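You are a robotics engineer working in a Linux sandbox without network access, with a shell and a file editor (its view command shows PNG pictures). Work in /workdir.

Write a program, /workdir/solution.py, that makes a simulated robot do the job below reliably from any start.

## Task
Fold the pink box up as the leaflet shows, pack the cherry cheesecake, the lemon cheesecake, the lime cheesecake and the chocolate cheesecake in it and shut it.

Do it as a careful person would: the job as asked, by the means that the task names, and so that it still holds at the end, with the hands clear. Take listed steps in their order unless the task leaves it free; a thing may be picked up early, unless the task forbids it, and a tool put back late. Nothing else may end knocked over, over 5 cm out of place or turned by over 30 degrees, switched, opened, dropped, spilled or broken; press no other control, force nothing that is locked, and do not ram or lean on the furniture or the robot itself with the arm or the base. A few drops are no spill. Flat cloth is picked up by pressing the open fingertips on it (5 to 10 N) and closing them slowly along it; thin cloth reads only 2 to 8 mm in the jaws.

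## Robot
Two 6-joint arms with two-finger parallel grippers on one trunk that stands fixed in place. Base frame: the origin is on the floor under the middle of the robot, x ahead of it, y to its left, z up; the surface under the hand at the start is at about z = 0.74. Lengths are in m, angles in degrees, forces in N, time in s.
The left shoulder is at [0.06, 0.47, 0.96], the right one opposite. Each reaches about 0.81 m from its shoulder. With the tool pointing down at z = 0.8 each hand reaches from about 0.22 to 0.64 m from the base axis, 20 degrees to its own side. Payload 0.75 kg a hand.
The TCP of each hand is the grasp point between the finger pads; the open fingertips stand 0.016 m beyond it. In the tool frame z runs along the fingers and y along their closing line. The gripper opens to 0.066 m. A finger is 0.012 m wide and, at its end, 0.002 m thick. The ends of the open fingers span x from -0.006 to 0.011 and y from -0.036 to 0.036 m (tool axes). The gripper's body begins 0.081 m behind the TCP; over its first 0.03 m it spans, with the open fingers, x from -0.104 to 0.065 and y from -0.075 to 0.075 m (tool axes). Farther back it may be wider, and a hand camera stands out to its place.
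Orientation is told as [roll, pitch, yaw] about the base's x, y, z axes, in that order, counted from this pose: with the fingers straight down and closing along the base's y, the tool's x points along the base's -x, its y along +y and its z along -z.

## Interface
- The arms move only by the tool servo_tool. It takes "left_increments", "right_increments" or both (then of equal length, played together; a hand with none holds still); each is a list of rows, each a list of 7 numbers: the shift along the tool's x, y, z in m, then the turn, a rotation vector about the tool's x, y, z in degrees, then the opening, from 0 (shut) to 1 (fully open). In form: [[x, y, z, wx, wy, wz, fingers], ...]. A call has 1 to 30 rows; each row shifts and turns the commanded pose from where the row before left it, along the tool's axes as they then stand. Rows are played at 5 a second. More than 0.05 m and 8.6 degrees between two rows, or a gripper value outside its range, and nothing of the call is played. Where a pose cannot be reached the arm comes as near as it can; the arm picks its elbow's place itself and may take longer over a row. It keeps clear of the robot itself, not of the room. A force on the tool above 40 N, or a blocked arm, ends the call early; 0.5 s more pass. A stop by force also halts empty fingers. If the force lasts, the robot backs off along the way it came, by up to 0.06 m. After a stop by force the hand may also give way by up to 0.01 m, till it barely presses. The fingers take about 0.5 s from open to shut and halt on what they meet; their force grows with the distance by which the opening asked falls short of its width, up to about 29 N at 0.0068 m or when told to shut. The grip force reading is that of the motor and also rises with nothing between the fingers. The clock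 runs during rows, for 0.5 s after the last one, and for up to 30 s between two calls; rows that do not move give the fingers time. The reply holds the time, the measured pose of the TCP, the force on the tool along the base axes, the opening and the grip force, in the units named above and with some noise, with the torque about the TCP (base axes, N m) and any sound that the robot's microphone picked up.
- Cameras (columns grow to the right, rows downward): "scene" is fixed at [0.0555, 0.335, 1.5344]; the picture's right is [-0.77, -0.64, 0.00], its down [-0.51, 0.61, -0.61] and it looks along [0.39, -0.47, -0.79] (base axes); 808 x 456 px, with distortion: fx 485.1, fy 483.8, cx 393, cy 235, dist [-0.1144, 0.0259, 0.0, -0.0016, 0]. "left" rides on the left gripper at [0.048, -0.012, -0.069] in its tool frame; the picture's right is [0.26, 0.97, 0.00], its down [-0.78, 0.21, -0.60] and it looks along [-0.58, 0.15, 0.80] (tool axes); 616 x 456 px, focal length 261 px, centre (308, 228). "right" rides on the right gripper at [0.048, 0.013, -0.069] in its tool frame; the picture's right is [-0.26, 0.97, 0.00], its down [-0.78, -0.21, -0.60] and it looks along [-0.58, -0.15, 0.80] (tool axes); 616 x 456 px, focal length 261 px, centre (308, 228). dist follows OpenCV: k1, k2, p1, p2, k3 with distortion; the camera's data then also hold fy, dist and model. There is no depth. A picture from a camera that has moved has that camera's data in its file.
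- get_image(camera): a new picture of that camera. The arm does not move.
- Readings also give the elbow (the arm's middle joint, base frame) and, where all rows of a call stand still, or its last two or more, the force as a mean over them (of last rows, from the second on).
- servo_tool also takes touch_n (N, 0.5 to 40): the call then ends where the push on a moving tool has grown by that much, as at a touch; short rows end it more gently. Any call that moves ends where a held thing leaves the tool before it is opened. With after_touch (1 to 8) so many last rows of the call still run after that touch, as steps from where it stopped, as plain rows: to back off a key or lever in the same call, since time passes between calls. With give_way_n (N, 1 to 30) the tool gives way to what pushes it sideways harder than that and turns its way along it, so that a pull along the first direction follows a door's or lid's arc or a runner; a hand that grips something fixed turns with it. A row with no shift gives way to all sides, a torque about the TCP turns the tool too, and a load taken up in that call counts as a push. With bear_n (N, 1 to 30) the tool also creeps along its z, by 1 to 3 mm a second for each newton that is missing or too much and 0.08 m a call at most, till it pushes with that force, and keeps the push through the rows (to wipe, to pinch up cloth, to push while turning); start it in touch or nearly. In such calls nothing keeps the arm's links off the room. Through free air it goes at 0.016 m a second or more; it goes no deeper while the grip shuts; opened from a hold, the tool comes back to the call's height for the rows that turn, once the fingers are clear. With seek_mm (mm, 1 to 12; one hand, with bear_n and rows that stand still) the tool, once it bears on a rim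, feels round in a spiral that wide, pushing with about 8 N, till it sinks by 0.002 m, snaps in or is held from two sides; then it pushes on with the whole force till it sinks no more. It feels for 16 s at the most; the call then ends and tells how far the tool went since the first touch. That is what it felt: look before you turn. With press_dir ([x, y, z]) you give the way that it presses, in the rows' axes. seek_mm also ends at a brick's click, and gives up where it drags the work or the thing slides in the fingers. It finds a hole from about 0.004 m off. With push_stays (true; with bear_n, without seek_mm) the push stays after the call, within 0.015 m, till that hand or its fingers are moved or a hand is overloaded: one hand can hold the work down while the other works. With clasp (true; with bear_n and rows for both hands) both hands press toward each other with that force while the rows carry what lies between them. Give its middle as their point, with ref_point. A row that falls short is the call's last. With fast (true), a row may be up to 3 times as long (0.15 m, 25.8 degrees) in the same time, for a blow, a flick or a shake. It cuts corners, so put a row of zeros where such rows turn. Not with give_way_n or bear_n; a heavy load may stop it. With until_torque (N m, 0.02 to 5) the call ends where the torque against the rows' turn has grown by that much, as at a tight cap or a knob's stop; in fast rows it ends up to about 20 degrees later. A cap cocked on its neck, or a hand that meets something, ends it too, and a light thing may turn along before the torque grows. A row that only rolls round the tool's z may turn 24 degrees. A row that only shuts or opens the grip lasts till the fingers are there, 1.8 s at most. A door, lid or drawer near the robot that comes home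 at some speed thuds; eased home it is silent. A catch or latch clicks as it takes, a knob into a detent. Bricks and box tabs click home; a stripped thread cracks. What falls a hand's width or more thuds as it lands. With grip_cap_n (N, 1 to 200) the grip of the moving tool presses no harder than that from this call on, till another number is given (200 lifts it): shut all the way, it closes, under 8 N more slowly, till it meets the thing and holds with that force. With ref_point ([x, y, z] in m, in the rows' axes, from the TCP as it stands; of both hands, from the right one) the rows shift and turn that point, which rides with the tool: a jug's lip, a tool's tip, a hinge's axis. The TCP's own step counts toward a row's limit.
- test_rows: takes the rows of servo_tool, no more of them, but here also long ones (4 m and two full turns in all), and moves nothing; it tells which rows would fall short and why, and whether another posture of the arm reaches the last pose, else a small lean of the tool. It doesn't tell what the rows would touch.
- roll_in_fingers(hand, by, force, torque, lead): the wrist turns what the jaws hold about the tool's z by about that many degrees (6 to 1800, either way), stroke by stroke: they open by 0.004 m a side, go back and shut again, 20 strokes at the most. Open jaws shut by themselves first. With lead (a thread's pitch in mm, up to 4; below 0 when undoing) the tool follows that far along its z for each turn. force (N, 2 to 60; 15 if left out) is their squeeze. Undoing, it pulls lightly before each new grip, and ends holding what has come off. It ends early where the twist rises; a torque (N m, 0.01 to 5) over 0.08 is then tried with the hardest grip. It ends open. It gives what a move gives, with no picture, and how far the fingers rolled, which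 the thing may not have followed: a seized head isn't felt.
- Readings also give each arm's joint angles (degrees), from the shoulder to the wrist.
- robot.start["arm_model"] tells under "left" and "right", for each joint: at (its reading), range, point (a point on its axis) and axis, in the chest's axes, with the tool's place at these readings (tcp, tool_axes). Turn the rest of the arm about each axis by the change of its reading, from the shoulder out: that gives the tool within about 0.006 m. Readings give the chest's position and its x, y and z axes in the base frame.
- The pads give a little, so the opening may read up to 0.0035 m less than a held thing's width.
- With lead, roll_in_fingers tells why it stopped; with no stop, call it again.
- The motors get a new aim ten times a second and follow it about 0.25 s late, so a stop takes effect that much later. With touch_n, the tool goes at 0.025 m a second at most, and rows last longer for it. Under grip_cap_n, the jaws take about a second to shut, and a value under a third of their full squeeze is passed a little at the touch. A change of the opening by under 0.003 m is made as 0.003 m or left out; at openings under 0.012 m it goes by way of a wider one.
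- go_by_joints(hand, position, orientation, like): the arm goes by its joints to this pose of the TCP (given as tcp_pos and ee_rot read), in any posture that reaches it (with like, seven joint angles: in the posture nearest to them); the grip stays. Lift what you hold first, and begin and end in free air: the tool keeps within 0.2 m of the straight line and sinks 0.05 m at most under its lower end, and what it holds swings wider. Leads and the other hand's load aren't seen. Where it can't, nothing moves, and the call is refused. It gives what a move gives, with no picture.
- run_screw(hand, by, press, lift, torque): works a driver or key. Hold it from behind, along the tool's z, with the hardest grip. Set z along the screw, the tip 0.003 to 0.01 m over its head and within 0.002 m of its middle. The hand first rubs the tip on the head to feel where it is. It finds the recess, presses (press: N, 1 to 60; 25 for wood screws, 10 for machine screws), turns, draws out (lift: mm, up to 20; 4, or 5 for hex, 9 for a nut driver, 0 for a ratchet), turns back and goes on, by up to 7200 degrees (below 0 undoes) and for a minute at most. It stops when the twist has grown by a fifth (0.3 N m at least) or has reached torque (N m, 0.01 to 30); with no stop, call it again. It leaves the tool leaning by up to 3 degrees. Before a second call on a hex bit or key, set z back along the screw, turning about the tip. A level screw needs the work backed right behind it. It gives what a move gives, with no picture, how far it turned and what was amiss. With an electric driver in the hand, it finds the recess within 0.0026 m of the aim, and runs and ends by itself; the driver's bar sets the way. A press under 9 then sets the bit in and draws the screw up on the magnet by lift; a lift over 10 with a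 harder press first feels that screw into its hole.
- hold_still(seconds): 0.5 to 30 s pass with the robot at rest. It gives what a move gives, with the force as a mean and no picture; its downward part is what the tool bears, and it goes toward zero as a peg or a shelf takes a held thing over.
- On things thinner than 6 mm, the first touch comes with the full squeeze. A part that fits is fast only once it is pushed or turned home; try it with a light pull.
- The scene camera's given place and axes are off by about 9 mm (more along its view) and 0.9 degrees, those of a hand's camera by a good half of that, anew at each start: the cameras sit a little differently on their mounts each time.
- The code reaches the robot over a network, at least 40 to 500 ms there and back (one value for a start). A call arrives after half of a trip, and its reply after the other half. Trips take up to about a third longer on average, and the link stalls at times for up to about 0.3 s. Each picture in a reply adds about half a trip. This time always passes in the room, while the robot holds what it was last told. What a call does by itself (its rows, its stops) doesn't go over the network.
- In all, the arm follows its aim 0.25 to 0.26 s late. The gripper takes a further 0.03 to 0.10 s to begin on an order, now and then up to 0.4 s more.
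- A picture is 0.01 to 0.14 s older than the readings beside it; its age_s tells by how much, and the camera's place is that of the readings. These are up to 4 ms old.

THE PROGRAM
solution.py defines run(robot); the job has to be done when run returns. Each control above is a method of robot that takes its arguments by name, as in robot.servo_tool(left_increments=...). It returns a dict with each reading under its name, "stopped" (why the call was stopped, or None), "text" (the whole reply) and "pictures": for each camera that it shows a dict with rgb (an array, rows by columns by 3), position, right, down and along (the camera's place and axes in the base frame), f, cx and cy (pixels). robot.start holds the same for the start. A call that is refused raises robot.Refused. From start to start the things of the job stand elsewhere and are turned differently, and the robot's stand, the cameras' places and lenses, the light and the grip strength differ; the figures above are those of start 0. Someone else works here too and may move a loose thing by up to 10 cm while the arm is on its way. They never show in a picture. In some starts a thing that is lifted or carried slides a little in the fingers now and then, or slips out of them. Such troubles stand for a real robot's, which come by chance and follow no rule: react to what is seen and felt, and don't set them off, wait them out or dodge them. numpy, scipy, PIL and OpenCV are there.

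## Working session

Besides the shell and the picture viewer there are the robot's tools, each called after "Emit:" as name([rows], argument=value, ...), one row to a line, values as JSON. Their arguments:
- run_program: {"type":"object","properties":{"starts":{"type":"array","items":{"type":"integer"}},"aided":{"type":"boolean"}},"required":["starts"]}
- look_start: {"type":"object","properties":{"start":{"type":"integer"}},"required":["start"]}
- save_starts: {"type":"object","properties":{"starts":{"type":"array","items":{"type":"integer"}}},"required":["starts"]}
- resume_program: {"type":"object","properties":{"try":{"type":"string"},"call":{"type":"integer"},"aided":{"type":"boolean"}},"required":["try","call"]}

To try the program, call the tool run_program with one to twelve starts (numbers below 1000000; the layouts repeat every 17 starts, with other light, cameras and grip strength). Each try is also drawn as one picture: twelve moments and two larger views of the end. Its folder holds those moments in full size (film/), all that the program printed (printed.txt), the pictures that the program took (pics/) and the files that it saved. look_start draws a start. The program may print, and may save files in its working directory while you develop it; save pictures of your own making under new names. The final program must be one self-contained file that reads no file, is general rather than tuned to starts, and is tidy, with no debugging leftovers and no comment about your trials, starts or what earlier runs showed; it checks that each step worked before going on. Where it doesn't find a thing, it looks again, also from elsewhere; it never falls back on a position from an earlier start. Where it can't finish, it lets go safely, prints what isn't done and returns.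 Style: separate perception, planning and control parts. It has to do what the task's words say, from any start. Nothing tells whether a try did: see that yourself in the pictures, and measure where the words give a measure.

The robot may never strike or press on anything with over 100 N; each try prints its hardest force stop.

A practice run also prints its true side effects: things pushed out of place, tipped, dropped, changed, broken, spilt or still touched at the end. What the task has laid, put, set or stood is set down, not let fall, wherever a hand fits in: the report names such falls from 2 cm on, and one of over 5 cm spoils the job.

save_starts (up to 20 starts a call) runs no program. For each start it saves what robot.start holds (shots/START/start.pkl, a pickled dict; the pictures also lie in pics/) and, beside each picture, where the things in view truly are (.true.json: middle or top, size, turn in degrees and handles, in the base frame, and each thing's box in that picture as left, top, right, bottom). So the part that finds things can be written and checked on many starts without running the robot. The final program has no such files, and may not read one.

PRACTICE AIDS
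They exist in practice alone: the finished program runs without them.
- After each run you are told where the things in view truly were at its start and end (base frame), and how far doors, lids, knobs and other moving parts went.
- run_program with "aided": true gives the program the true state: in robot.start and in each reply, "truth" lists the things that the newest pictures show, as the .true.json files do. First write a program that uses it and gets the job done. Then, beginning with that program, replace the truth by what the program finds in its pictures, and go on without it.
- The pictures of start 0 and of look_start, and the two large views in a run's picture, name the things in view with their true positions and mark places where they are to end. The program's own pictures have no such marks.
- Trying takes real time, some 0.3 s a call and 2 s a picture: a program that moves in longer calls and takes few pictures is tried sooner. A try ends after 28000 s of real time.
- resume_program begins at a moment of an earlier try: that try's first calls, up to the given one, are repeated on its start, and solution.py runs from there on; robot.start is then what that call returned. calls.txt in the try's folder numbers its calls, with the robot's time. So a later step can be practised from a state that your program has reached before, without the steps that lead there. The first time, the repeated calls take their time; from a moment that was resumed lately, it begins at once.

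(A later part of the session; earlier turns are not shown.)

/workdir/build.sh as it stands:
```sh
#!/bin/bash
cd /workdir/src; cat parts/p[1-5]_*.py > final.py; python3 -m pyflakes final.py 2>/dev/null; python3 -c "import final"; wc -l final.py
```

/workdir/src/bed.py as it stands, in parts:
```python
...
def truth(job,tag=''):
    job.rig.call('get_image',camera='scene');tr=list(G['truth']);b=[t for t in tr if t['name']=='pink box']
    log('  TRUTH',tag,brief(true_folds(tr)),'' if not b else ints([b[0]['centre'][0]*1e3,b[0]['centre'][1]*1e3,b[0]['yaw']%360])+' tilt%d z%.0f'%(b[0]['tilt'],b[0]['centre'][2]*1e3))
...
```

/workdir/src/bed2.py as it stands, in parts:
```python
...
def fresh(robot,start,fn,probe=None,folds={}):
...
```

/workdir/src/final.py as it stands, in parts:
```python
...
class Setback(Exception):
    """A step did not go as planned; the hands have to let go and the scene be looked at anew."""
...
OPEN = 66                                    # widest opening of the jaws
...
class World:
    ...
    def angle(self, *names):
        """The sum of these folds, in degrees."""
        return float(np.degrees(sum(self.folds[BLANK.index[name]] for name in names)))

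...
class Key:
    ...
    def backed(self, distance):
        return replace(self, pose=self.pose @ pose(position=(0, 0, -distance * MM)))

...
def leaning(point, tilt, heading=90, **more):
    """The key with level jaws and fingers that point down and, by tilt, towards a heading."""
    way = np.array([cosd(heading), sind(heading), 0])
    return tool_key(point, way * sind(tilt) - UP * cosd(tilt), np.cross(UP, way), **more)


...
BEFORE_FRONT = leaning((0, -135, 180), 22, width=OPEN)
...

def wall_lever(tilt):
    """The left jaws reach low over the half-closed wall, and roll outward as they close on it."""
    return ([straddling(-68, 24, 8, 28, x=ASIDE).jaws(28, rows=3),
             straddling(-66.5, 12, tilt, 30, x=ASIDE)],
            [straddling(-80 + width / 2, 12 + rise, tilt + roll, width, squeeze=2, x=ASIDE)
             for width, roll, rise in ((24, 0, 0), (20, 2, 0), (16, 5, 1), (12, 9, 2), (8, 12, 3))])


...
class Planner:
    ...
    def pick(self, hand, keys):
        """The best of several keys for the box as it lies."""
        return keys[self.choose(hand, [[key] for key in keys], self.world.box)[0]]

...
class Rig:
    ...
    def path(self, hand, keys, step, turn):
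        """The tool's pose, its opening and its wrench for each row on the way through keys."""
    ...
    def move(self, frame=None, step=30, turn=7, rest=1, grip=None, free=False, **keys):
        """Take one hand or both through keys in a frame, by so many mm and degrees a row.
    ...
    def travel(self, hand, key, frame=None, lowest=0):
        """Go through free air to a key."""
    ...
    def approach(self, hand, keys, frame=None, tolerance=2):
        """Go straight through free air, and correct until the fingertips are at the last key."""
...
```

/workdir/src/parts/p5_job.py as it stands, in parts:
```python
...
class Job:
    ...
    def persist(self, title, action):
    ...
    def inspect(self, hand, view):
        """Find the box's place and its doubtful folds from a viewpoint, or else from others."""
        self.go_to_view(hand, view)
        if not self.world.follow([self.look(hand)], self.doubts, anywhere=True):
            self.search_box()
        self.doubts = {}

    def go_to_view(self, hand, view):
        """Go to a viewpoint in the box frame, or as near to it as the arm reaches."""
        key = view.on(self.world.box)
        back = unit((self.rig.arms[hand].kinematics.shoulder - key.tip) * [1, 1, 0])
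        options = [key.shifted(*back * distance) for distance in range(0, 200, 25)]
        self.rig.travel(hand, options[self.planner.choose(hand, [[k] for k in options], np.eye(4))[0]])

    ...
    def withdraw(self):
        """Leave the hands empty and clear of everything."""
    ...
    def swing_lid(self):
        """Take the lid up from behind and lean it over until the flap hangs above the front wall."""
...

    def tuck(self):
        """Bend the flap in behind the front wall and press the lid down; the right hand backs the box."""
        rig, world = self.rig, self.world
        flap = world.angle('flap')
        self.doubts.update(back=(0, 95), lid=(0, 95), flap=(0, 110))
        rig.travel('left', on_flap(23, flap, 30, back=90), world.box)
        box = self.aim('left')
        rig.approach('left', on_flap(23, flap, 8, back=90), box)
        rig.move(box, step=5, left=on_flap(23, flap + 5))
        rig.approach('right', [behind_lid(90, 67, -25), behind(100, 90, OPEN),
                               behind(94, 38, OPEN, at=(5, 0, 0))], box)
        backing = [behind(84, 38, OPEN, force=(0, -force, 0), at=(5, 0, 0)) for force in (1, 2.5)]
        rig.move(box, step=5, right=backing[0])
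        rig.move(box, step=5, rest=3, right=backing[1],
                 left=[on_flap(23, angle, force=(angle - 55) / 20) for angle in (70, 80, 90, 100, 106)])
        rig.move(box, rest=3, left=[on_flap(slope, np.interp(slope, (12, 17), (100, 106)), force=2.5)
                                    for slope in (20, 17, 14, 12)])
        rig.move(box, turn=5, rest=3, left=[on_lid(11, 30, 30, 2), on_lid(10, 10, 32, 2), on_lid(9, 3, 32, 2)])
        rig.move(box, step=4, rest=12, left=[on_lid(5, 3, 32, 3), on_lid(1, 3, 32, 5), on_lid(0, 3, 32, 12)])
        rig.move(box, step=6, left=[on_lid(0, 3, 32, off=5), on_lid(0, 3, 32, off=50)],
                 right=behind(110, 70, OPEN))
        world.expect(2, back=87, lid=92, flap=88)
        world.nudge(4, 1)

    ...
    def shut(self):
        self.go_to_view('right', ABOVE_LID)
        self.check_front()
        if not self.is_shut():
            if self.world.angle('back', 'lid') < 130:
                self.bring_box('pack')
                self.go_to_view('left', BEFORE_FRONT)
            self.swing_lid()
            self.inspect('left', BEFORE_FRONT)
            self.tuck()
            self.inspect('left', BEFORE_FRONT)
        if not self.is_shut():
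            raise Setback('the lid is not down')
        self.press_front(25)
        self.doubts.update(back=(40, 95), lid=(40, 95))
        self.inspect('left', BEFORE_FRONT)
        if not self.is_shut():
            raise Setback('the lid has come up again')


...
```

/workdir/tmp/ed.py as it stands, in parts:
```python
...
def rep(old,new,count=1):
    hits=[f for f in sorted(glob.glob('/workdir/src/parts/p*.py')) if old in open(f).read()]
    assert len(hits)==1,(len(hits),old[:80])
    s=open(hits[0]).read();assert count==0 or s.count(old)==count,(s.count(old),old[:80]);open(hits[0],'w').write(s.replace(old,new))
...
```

```bash
cd /workdir; sed -n 560,660p src/parts/p3_planning.py; cat tmp/ed.py
```

```text
            place = self.world.place + self.world.box[:3, :3] @ [aside * MM, -ahead * MM, np.radians(turn)]
            found.append((cost(place, aside, turn), place))
        return [place for _, place in sorted(found, key=lambda entry: entry[0])]

    def retreat(self, hand, key):
        """A key back along the fingers, as far as there is reach and room for it."""
        options = [key.backed(distance).raised(rise)
                   for distance, rise in ((60, 0), (45, 15), (30, 15), (15, 15), (0, 0))]
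        return options[self.choose(hand, [[option] for option in options], np.eye(4), -0.004)[0]]

    def clearance(self, hand, key, frames):
        """How far a hand at a key keeps from the card, the other hand and everything else."""
        points, other = self.hand_points(hand, key), HANDS[hand == 'left']
        return min(self.room(points), points[:, 2].min() - TABLE,
                   BLANK.gap(frames, apply(inverse(self.world.box), points)).min(),
                   hand_gap(points, other, self.world.tool(other), self.arms[other].width).min())

    def crossing(self, hand, start, end, level, straight):
        """Keys across from start to end at a level, the wrist turning the way its range allows.

        The fingertips go straight, or else the joints do, which also gets past a straight wrist.
        """
        start, end = (key.raised(max(0, level - key.tip[2]) / MM) for key in (start, end))
        first = self.joints(hand, start.pose, self.arms[hand].aim)
        last = self.posture(hand, end.pose)
        count = int(max(np.abs(last - first).max() / 0.35, norm(end.tip - start.tip) / 0.06)) + 1
        keys, joints = [start], first
        for part in np.linspace(0, 1, count * (1 if straight else 3) + 1)[1:]:
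            between = first + part * (last - first)
            key = Key(self.arms[hand].kinematics.forward(between + self.world.offsets(hand, between)),
                      end.width)
            keys.append(key.shifted(*straight * (start.tip + part * (end.tip - start.tip) - key.tip) / MM))
            joints = self.joints(hand, keys[-1].pose, joints)
        return keys

    def route(self, hand, start, end, lowest, straight):
        """Keys up, across and down to a key, on the lowest level at which the way is clear."""
        frames = BLANK.frames(self.world.folds)
        wanted = min([0.025] + [self.clearance(hand, key, frames) - 0.002 for key in (start, end)])
        best, found = -np.inf, None
        bottom = max(min(start.tip[2], end.tip[2]), TABLE + lowest * MM)
        for level in np.arange(bottom, max(bottom + 0.01, TABLE + 0.33), 0.025):
            try:
                keys = self.crossing(hand, start, end, level, straight)
            except Unreachable:
                continue
            gap = np.inf
            for a, b in zip(keys, keys[1:]):
                half = Key(a.pose, b.width).shifted(*(b.tip - a.tip) / 2 / MM)
                gap = min(gap, self.clearance(hand, half, frames), self.clearance(hand, b, frames))
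                if gap <= best:
                    break
            if gap > best:
                best, found = gap, keys
            if best >= wanted:
                break
        if found is None or best < min(0, wanted - 0.01):
            raise Unreachable(f'the {hand} hand has no clear way to {end.tip.round(2)}')
        return found + [end]

    def cake_grasp(self, flavour, tilts):
        """The tilt, the heading and the opening with which the left hand best takes a cake.

        The tilt is to be within the range that suits the cake's spot, or near to it.
        """
        def cost(grasp):
            tilt, heading, width = grasp
            return abs(tilt - np.clip(tilt, *tilts)) + abs(tilt - tilts[0]) / 10 \
                + abs(heading - outward) / 8 + OPEN - width

        others, frames = self.world.cake_tops(), BLANK.frames(self.world.folds)
        top = others.pop(flavour)
        outward = np.degrees(np.arctan2(*(top - self.arms['left'].kinematics.shoulder)[1::-1]))
        grasps = itertools.product(range(tilts[0] % 3, 56, 3),
                                   outward + np.array([0, 20, -20, 45, -45, 70, -70, 90, -90]), (OPEN, 56))
        best, found = -0.003, None
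        for grasp in sorted(grasps, key=cost):
            key = on_cake(top, *grasp)
            points = self.hand_points('left', key)
            gap = min(self.room(points, others.values(), not self.world.over_board(top)),
                      BLANK.gap(frames, apply(inverse(self.world.box), points)).min())
            if gap > best and self.spare_reach('left', [key, key.raised(70)]) > 0:
                best, found = gap, grasp
            if best > 0.004:
                break
        if found is None:
            raise Unreachable(f'the {flavour} cheesecake is out of reach')
        return found

    def spot_tilts(self, spot):
        """The range of tilts with which the left hand reaches a spot in the box."""
        most = most_tilt(spot)
        for tilt in range(0, most, 2):
            key = on_spot(spot, tilt).on(self.world.box)
            if self.spare_reach('left', [key, key.raised(70)]) > 0.002:
                return tilt, most
        return most, most
import sys,glob
def rep(old,new,count=1):
    hits=[f for f in sorted(glob.glob('/workdir/src/parts/p*.py')) if old in open(f).read()]
    assert len(hits)==1,(len(hits),old[:80])
    s=open(hits[0]).read();assert count==0 or s.count(old)==count,(s.count(old),old[:80]);open(hits[0],'w').write(s.replace(old,new))
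def repdef(start,end,new):
    """replace from the line that begins with start up to (not including) end"""
    hits=[f for f in sorted(glob.glob('/workdir/src/parts/p*.py')) if start in open(f).read()]
    assert len(hits)==1,(len(hits),start)
    s=open(hits[0]).read();assert s.count(start)==1,start;a=s.index(start);b=s.index(end,a+len(start));open(hits[0],'w').write(s[:a]+new+s[b:])
```

```bash
cd /workdir/tmp; cat > e1.py <<'E'
from ed import *
rep('''def wall_lever(tilt):''','''def before_wall(tilt):
    """Both left fingertips at the outside of the finished front wall."""
    return leaning((0, -81.5, 26), tilt, width=OPEN, at=(-5, 0, 0))


def wall_lever(tilt):''')
rep('''    def tuck(self):''','''    def swing_backed(self):
        """Swing the lid while the left fingertips keep the box from sliding away."""
        rig, world = self.rig, self.world
        self.inspect('left', BEFORE_FRONT)
        key = self.planner.pick('left', [before_wall(tilt) for tilt in (45, 50, 40)])
        rig.travel('left', key.backed(70), world.box)
        rig.approach('left', key, world.box)
        self.swing_lid()
        rig.move(world.box, step=15, left=key.backed(70))

    def tuck(self):''')
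rep('''                self.go_to_view('left', BEFORE_FRONT)
            self.swing_lid()
            self.inspect('left', BEFORE_FRONT)
            self.tuck()
''','''                self.swing_backed()
            else:
                self.swing_lid()
            self.inspect('left', BEFORE_FRONT)
            if self.world.angle('back', 'lid') < 140 and not self.confirmed:
                raise Setback('the lid did not come over')
            self.tuck()
''')
E
python3 e1.py; cd ..; ./build.sh; cat > solution.py <<'E'
import sys;sys.path.insert(0,'/workdir/src')
from bed2 import *
def test(job):
    job.persist('shut the box',job.shut);job.withdraw();truth(job,'end')
def run(robot):fresh(robot,412,test,probe='swing',folds=dict(back=17))
E
```

```text
2744 final.py
```

Emit:
resume_program(try="082_start412", call=493, aided=true)

```text
start 412: the program ran to its end; ended at 1274 s after 55 calls; force stops 0; side effects: none; picture: runs/088_start412/film.png
truly, at the start (base frame, m): pink box middle [0.416, -0.178, 0.741], turned -168.0 degrees; cherry cheesecake middle [0.618, 0.057, 0.762], turned 82.0 degrees; pink box inside top [0.417, -0.18, 0.743], turned -168.0 degrees; lemon cheesecake middle [0.539, 0.068, 0.762], turned 132.0 degrees; lime cheesecake middle [0.459, 0.08, 0.762], turned -178.0 degrees; chocolate cheesecake middle [0.38, 0.091, 0.762], turned -128.0 degrees; pink box right side middle [0.312, -0.2, 0.741], turned to -0.0 degrees (shut 90.0, open 0.0); cake board middle [0.499, 0.074, 0.745], turned 82.0 degrees; pink box right back ear middle [0.334, -0.301, 0.741], turned to 0.0 degrees (shut 90.0, open 0.0); pink box back wall middle [0.438, -0.28, 0.741], turned to -0.0 degrees (shut 90.0, open 0.0); pink box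 inner wall middle [0.383, -0.022, 0.741], turned to 0.0 degrees (shut 90.0, open 0.0); pink box right front ear middle [0.291, -0.097, 0.741], turned to -0.0 degrees (shut 90.0, open 0.0); pink box front wall middle [0.395, -0.077, 0.741], turned to -0.0 degrees (shut 90.0, open 0.0); pink box wall top middle [0.389, -0.049, 0.741], turned to -0.0 degrees (shut 90.0, open 0.0); pink box right lid wing middle [0.365, -0.399, 0.741], turned to 0.0 degrees (shut 90.0, open 0.0); pink box lid middle [0.458, -0.376, 0.741], turned to 0.0 degrees (shut 90.0, open 0.0)
truly, at the end (base frame, m): pink box wall top middle [0.324, -0.023, 0.791], turned to 88.6 degrees (shut 90.0, open 0.0); cake board middle [0.499, 0.074, 0.745], turned 82.0 degrees; pink box front wall middle [0.324, -0.02, 0.766], turned to 89.5 degrees (shut 90.0, open 0.0); pink box inner wall middle [0.324, -0.026, 0.766], turned to 91.8 degrees (shut 90.0, open 0.0); pink box lid flap middle [0.325, -0.031, 0.77], turned to 85.8 degrees (shut 90.0, open 0.0); pink box back wall middle [0.336, -0.179, 0.766], turned to 87.4 degrees (shut 90.0, open 0.0); pink box lid middle [0.33, -0.106, 0.79], turned to 92.6 degrees (shut 90.0, open 0.0); pink box left side middle [0.411, -0.093, 0.766], turned to 89.2 degrees (shut 90.0, open 0.0); box leaflet middle [0.72, -0.347, 0.873], turned -103.0 degrees; pink box right lid wing middle [0.254, -0.109, 0.772], turned to 92.2 degrees (shut 90.0, open 0.0); pink box right side middle [0.248, -0.105, 0.766], turned to 89.2 degrees (shut 90.0, open 0.0); cheesecloth middle [0.747, 0.145, 0.761], its own corners [[0.721, 0.132, 0.742], [0.703, 0.24, 0.765], [0.767, 0.168, 0.806], [0.818, 0.024, 0.741]], 23% lying open
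truly, parts that move: pink box right side turns from 90 (shut) to 0 (open) degrees: -0 at the start, -0 to 89.2 on the way, 89.2 at the end; pink box right back ear turns from 90 (shut) to 0 (open) degrees: 0 at the start, 0 to 90 on the way, 89.4 at the end; pink box back wall turns from 90 (shut) to 0 (open) degrees: -0 at the start, -0 to 90.5 on the way, 87.4 at the end; pink box inner wall turns from 90 (shut) to 0 (open) degrees: 0 at the start, 0 to 91.9 on the way, 91.8 at the end; pink box right front ear turns from 90 (shut) to 0 (open) degrees: -0 at the start, -0 to -0 on the way, -0 at the end; pink box front wall turns from 90 (shut) to 0 (open) degrees: -0 at the start, -0 to 90.3 on the way, 89.5 at the end; pink box wall top turns from 90 (shut) to 0 (open) degrees: -0 at the start, -0 to 88.6 on the way, 88.6 at the end; pink box right lid wing turns from 90 (shut) to 0 (open) degrees: 0 at the start, 0 to 92.6 on the way, 92.2 at the end
```

```bash
cd /workdir; cut -c1-220 runs/$(ls runs | tail -1)/out.txt
```

```text
   0 c2   mount left True [-3 0 5 7 3 0]
   0 c2   see  l ok 231/255 s0.007 c1354 2.3s E[329 -94 184] sR90 sL90 bR89 bL90 fR89 fL89 wR94 wL95 F89 T87 I93 B17 L8 P56 | T[329 -93 184]
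   0 c3   see  l ok 232/253 s0.000 c1388 0.4s E[329 -94 184] sR90 sL90 bR90 bL90 fR89 fL89 wR94 wL95 F89 T87 I93 B17 L8 P56 | T[329 -93 184]
   0 c4   mount right False [0 0 0 0 0 0]
   0 c4   see  r ok 129/130 s0.000 c1350 1.6s E[329 -94 184] sR89 sL90 bR90 bL90 fR89 fL89 wR94 wL95 F89 T87 I93 B17 L8 P55 | T[329 -93 184]
   0 c5   mount right False [1 -0 -1 0 -0 -0]
   0 c5   see  r ok 127/129 s0.000 c1310 0.2s E[329 -94 184] sR89 sL90 bR90 bL90 fR89 fL89 wR94 wL96 F89 T87 I93 B17 L8 P54 | T[329 -93 184]
1153 c7 STEP shut the box 20:07:23 cpu 6
1155 c8     m go_to_view.travel.go r tip [0 300 261] err [0 0 1] F [4 -1 -2] w66.0 sq0
1156 c9     m go_to_view.travel.go l tip [-1 -134 182] err [-1 1 2] F [2 -1 -1] w66.0 sq0
1156 c10   see shut.check_front.inspect l ok 230/252 s0.000 c1404 0.5s E[329 -94 184] sR90 sL90 bR90 bL90 fR89 fL89 wR94 wL96 F89 T87 I93 B17 L8 P54 | T[329 -93 184]
1158 c11     m go_to_view.travel.go l tip [-1 -134 183] err [-1 1 3] F [-0 0 0] w66.0 sq0
1158 c12   see shut.swing_backed.inspect l ok 233/252 s0.000 c1409 0.4s E[329 -94 184] sR90 sL90 bR90 bL90 fR89 fL89 wR94 wL95 F89 T87 I93 B17 L8 P54 | T[329 -93 184]
1162 c13     m swing_backed.travel.go l tip [1 -136 69] err [1 -1 -3] F [-1 1 1] w66.0 sq0
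1164 c14     m shut.swing_backed.approach l tip [1 -87 22] err [1 -2 -1] F [2 -3 4] w66.0 sq0
1165 c15     m shut.swing_backed.approach l tip [1 -85 22] err [1 -0 -1] F [2 -5 3] w66.0 sq0
1166 c16     m go_to_view.travel.go r tip [-1 301 262] err [-1 1 2] F [1 -0 1] w66.0 sq0
1166 c17   mount right False [1 -0 -1 0 -0 -0]
1166 c17   see swing_backed.swing_lid.inspect r ok 129/138 s0.000 c1277 0.2s E[329 -94 184] sR90 sL90 bR90 bL90 fR89 fL89 wR93 wL96 F89 T87 I93 B16 L8 P52 | T[330 -97 183] OFF P56
1169 c18     m swing_lid.travel.go r tip [-0 293 124] err [-0 1 -0] F [-1 -0 2] w66.0 sq0
1171 c19     m shut.swing_backed.swing_lid r tip [-3 248 27] err [-3 1 3] F [-2 -0 -2] w66.0 sq0
1178 c20     m shut.swing_backed.swing_lid r tip [1 68 174] err [1 1 -1] F [3 3 2] w66.0 sq0
1178 c21       probe sR89 sL89 bL89 wR93 wL94 F89 T87 B82 L19 P56
1182 c22     m shut.swing_backed.swing_lid r tip [2 20 76] err [2 -1 -1] F [4 3 3] w65.8 sq0
1182 c23       probe sL89 bR90 bL90 wR93 wL94 F89 T87 B90 L65 P56
1184 c24     m shut.swing_backed l tip [-0 -135 69] err [-0 -1 -3] F [-3 5 -3] w66.0 sq0
1184 c25       probe sL89 bR90 bL90 wR93 wL94 F89 T87 B90 L66 P56
1187 c26     m go_to_view.travel.go l tip [0 -136 178] err [0 -1 -2] F [0 -0 -3] w66.0 sq0
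1187 c27   see shut.inspect l ok 108/112 s0.000 c866 0.8s E[329 -99 184] sR90 sL90 bR90 bL90 fR89 fL89 wR93 wL96 F89 T87 I93 B90 L66 P52 | T[330 -99 184]
1192 c28     m tuck.travel.go l tip [1 -81 136] err [1 1 1] F [-1 1 2] w27.1 sq0
1192 c29   see tuck.aim.glance l ok 46/52 s0.000 c1977 0.3s E[329 -100 184] sR90 sL90 bR90 bL90 fR89 fL89 wR93 wL96 F89 T87 I93 B91 L66 P53 | T[330 -99 184]
1193 c30     m shut.tuck.approach l tip [1 -70 117] err [1 1 1] F [3 -3 2] w27.1 sq0
1195 c31     m shut.tuck l tip [-0 -62 107] err [-0 0 -0] F [4 -6 2] w27.3 sq1
1198 c32     m shut.tuck.approach r tip [-0 97 34] err [-0 -1 -1] F [3 2 2] w66.0 sq0
1199 c33     m shut.tuck r tip [0 86 34] err [0 -1 -0] F [4 1 3] w66.0 sq0
1201 c34     m shut.tuck l tip [-1 -48 100] err [-1 -0 3] F [2 -8 3] w27.5 sq1
1201 c34     m shut.tuck r tip [-0 86 34] err [-0 -2 -0] F [3 5 2] w66.0 sq0
1203 c35     m shut.tuck l tip [-0 -54 72] err [-0 1 3] F [-2 -1 3] w27.9 sq2
1207 c36     m shut.tuck l tip [0 -60 69] err [0 -1 -3] F [3 -8 1] w31.9 sq0
1212 c37     m shut.tuck l tip [1 -63 53] err [1 -1 1] F [-1 2 22] w31.9 sq1
1214 c38     m shut.tuck l tip [1 -62 99] err [1 -0 -2] F [1 -0 -3] w31.9 sq0
1214 c38     m shut.tuck r tip [-0 111 68] err [-0 1 -2] F [-4 -2 -4] w66.0 sq0
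1218 c39     m go_to_view.travel.go l tip [1 -135 179] err [1 -0 -1] F [-3 6 0] w65.8 sq0
1218 c40   see shut.inspect l ok 128/131 s0.000 c897 1.9s E[329 -101 184] sR89 sL92 bR90 bL90 fR89 fL89 wR93 wL96 F89 T87 I93 B87 L92 P88 | T[330 -99 184]
1222 c41     m press_front.travel.go l tip [1 -73 89] err [1 -0 -1] F [3 -7 -0] w65.8 sq0
1222 c42   see press_front.aim.glance l ok 85/88 s0.000 c2060 0.3s E[329 -101 184] sR90 sL92 bR90 bL90 fR89 fL89 wR93 wL96 F89 T87 I93 B87 L92 P88 | T[330 -99 184]
1224 c43     m shut.press_front.approach l tip [1 -74 59] err [1 -1 -2] F [0 -1 2] w65.8 sq0
1225 c44     m shut.press_front.approach l tip [-1 -74 58] err [-1 -1 -3] F [-4 9 -2] w65.8 sq0
1226 c45     m shut.press_front.approach l tip [0 -75 59] err [0 -2 -2] F [-1 1 -2] w65.8 sq0
1228 c46     m shut.press_front.approach l tip [-1 -73 62] err [-1 0 1] F [-1 1 -3] w65.8 sq0
1230 c47     m shut.press_front l tip [0 -74 53] err [0 -1 1] F [-3 4 31] w65.6 sq0
1258 c49     m shut.press_front l tip [1 -73 102] err [1 -0 2] F [1 -1 -3] w65.8 sq0
1260 c50     m go_to_view.travel.go l tip [1 -135 180] err [1 -0 -0] F [-3 6 -0] w65.8 sq0
1260 c51   see shut.inspect l ok 97/103 s0.000 c918 1.1s E[329 -101 184] sR90 sL93 bR90 bL90 fR89 fL89 wR93 wL96 F89 T86 I93 B87 L92 P88 | T[330 -99 184]
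1264 c52     m withdraw.let_go r tip [-0 152 110] err [-0 1 -2] F [-4 -2 -3] w66.0 sq0
1267 c53     m <lambda>.travel.go l tip [-54 -290 191] err [-1 -2 1] F [-4 4 -0] w65.8 sq0
1273 c54     m <lambda>.travel.go r tip [-52 243 265] err [1 -1 -0] F [-1 0 -2] w66.0 sq0
1273 c55   TRUTH end sR89 sL89 bR89 bL89 wR92 wL93 F90 T89 B87 L93 P86 [330 -99 184] tilt0 z741
1273 c55 END 20:10:29
```

```bash
cd /workdir/tmp; python3 -c "
from ed import *
rep('leaning((0, -81.5, 26), tilt','leaning((0, -85, 26), tilt')"; cd ..; ./build.sh; python3 tmp/lint.py | grep -v 'unused local' | head; diff tmp/final_082.py src/final.py; cp src/final.py solution.py; cp src/final.py tmp/final_089.py; rm -rf tmp/parts_089; cp -r src/parts tmp/parts_089
```

```text
2744 final.py
undefined bearing top
undefined height top
undefined point top
undefined tilt top
undefined heading top
undefined end top
undefined turn top
once []
attrs ['Refused', 'choice', 'default_rng', 'equations', 'needs', 'parent', 'simplices', 'uniform', 'wish']
1308a1309,1313
> def before_wall(tilt):
>     """Both left fingertips at the outside of the finished front wall."""
>     return leaning((0, -85, 26), tilt, width=OPEN, at=(-5, 0, 0))
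> 
> 
2676a2682,2691
>     def swing_backed(self):
>         """Swing the lid while the left fingertips keep the box from sliding away."""
>         rig, world = self.rig, self.world
>         self.inspect('left', BEFORE_FRONT)
>         key = self.planner.pick('left', [before_wall(tilt) for tilt in (45, 50, 40)])
>         rig.travel('left', key.backed(70), world.box)
>         rig.approach('left', key, world.box)
>         self.swing_lid()
>         rig.move(world.box, step=15, left=key.backed(70))
> 
2711,2712c2726,2728
<                 self.go_to_view('left', BEFORE_FRONT)
<             self.swing_lid()
---
>                 self.swing_backed()
>             else:
>                 self.swing_lid()
2713a2730,2731
>             if self.world.angle('back', 'lid') < 140 and not self.confirmed:
>                 raise Setback('the lid did not come over')
```

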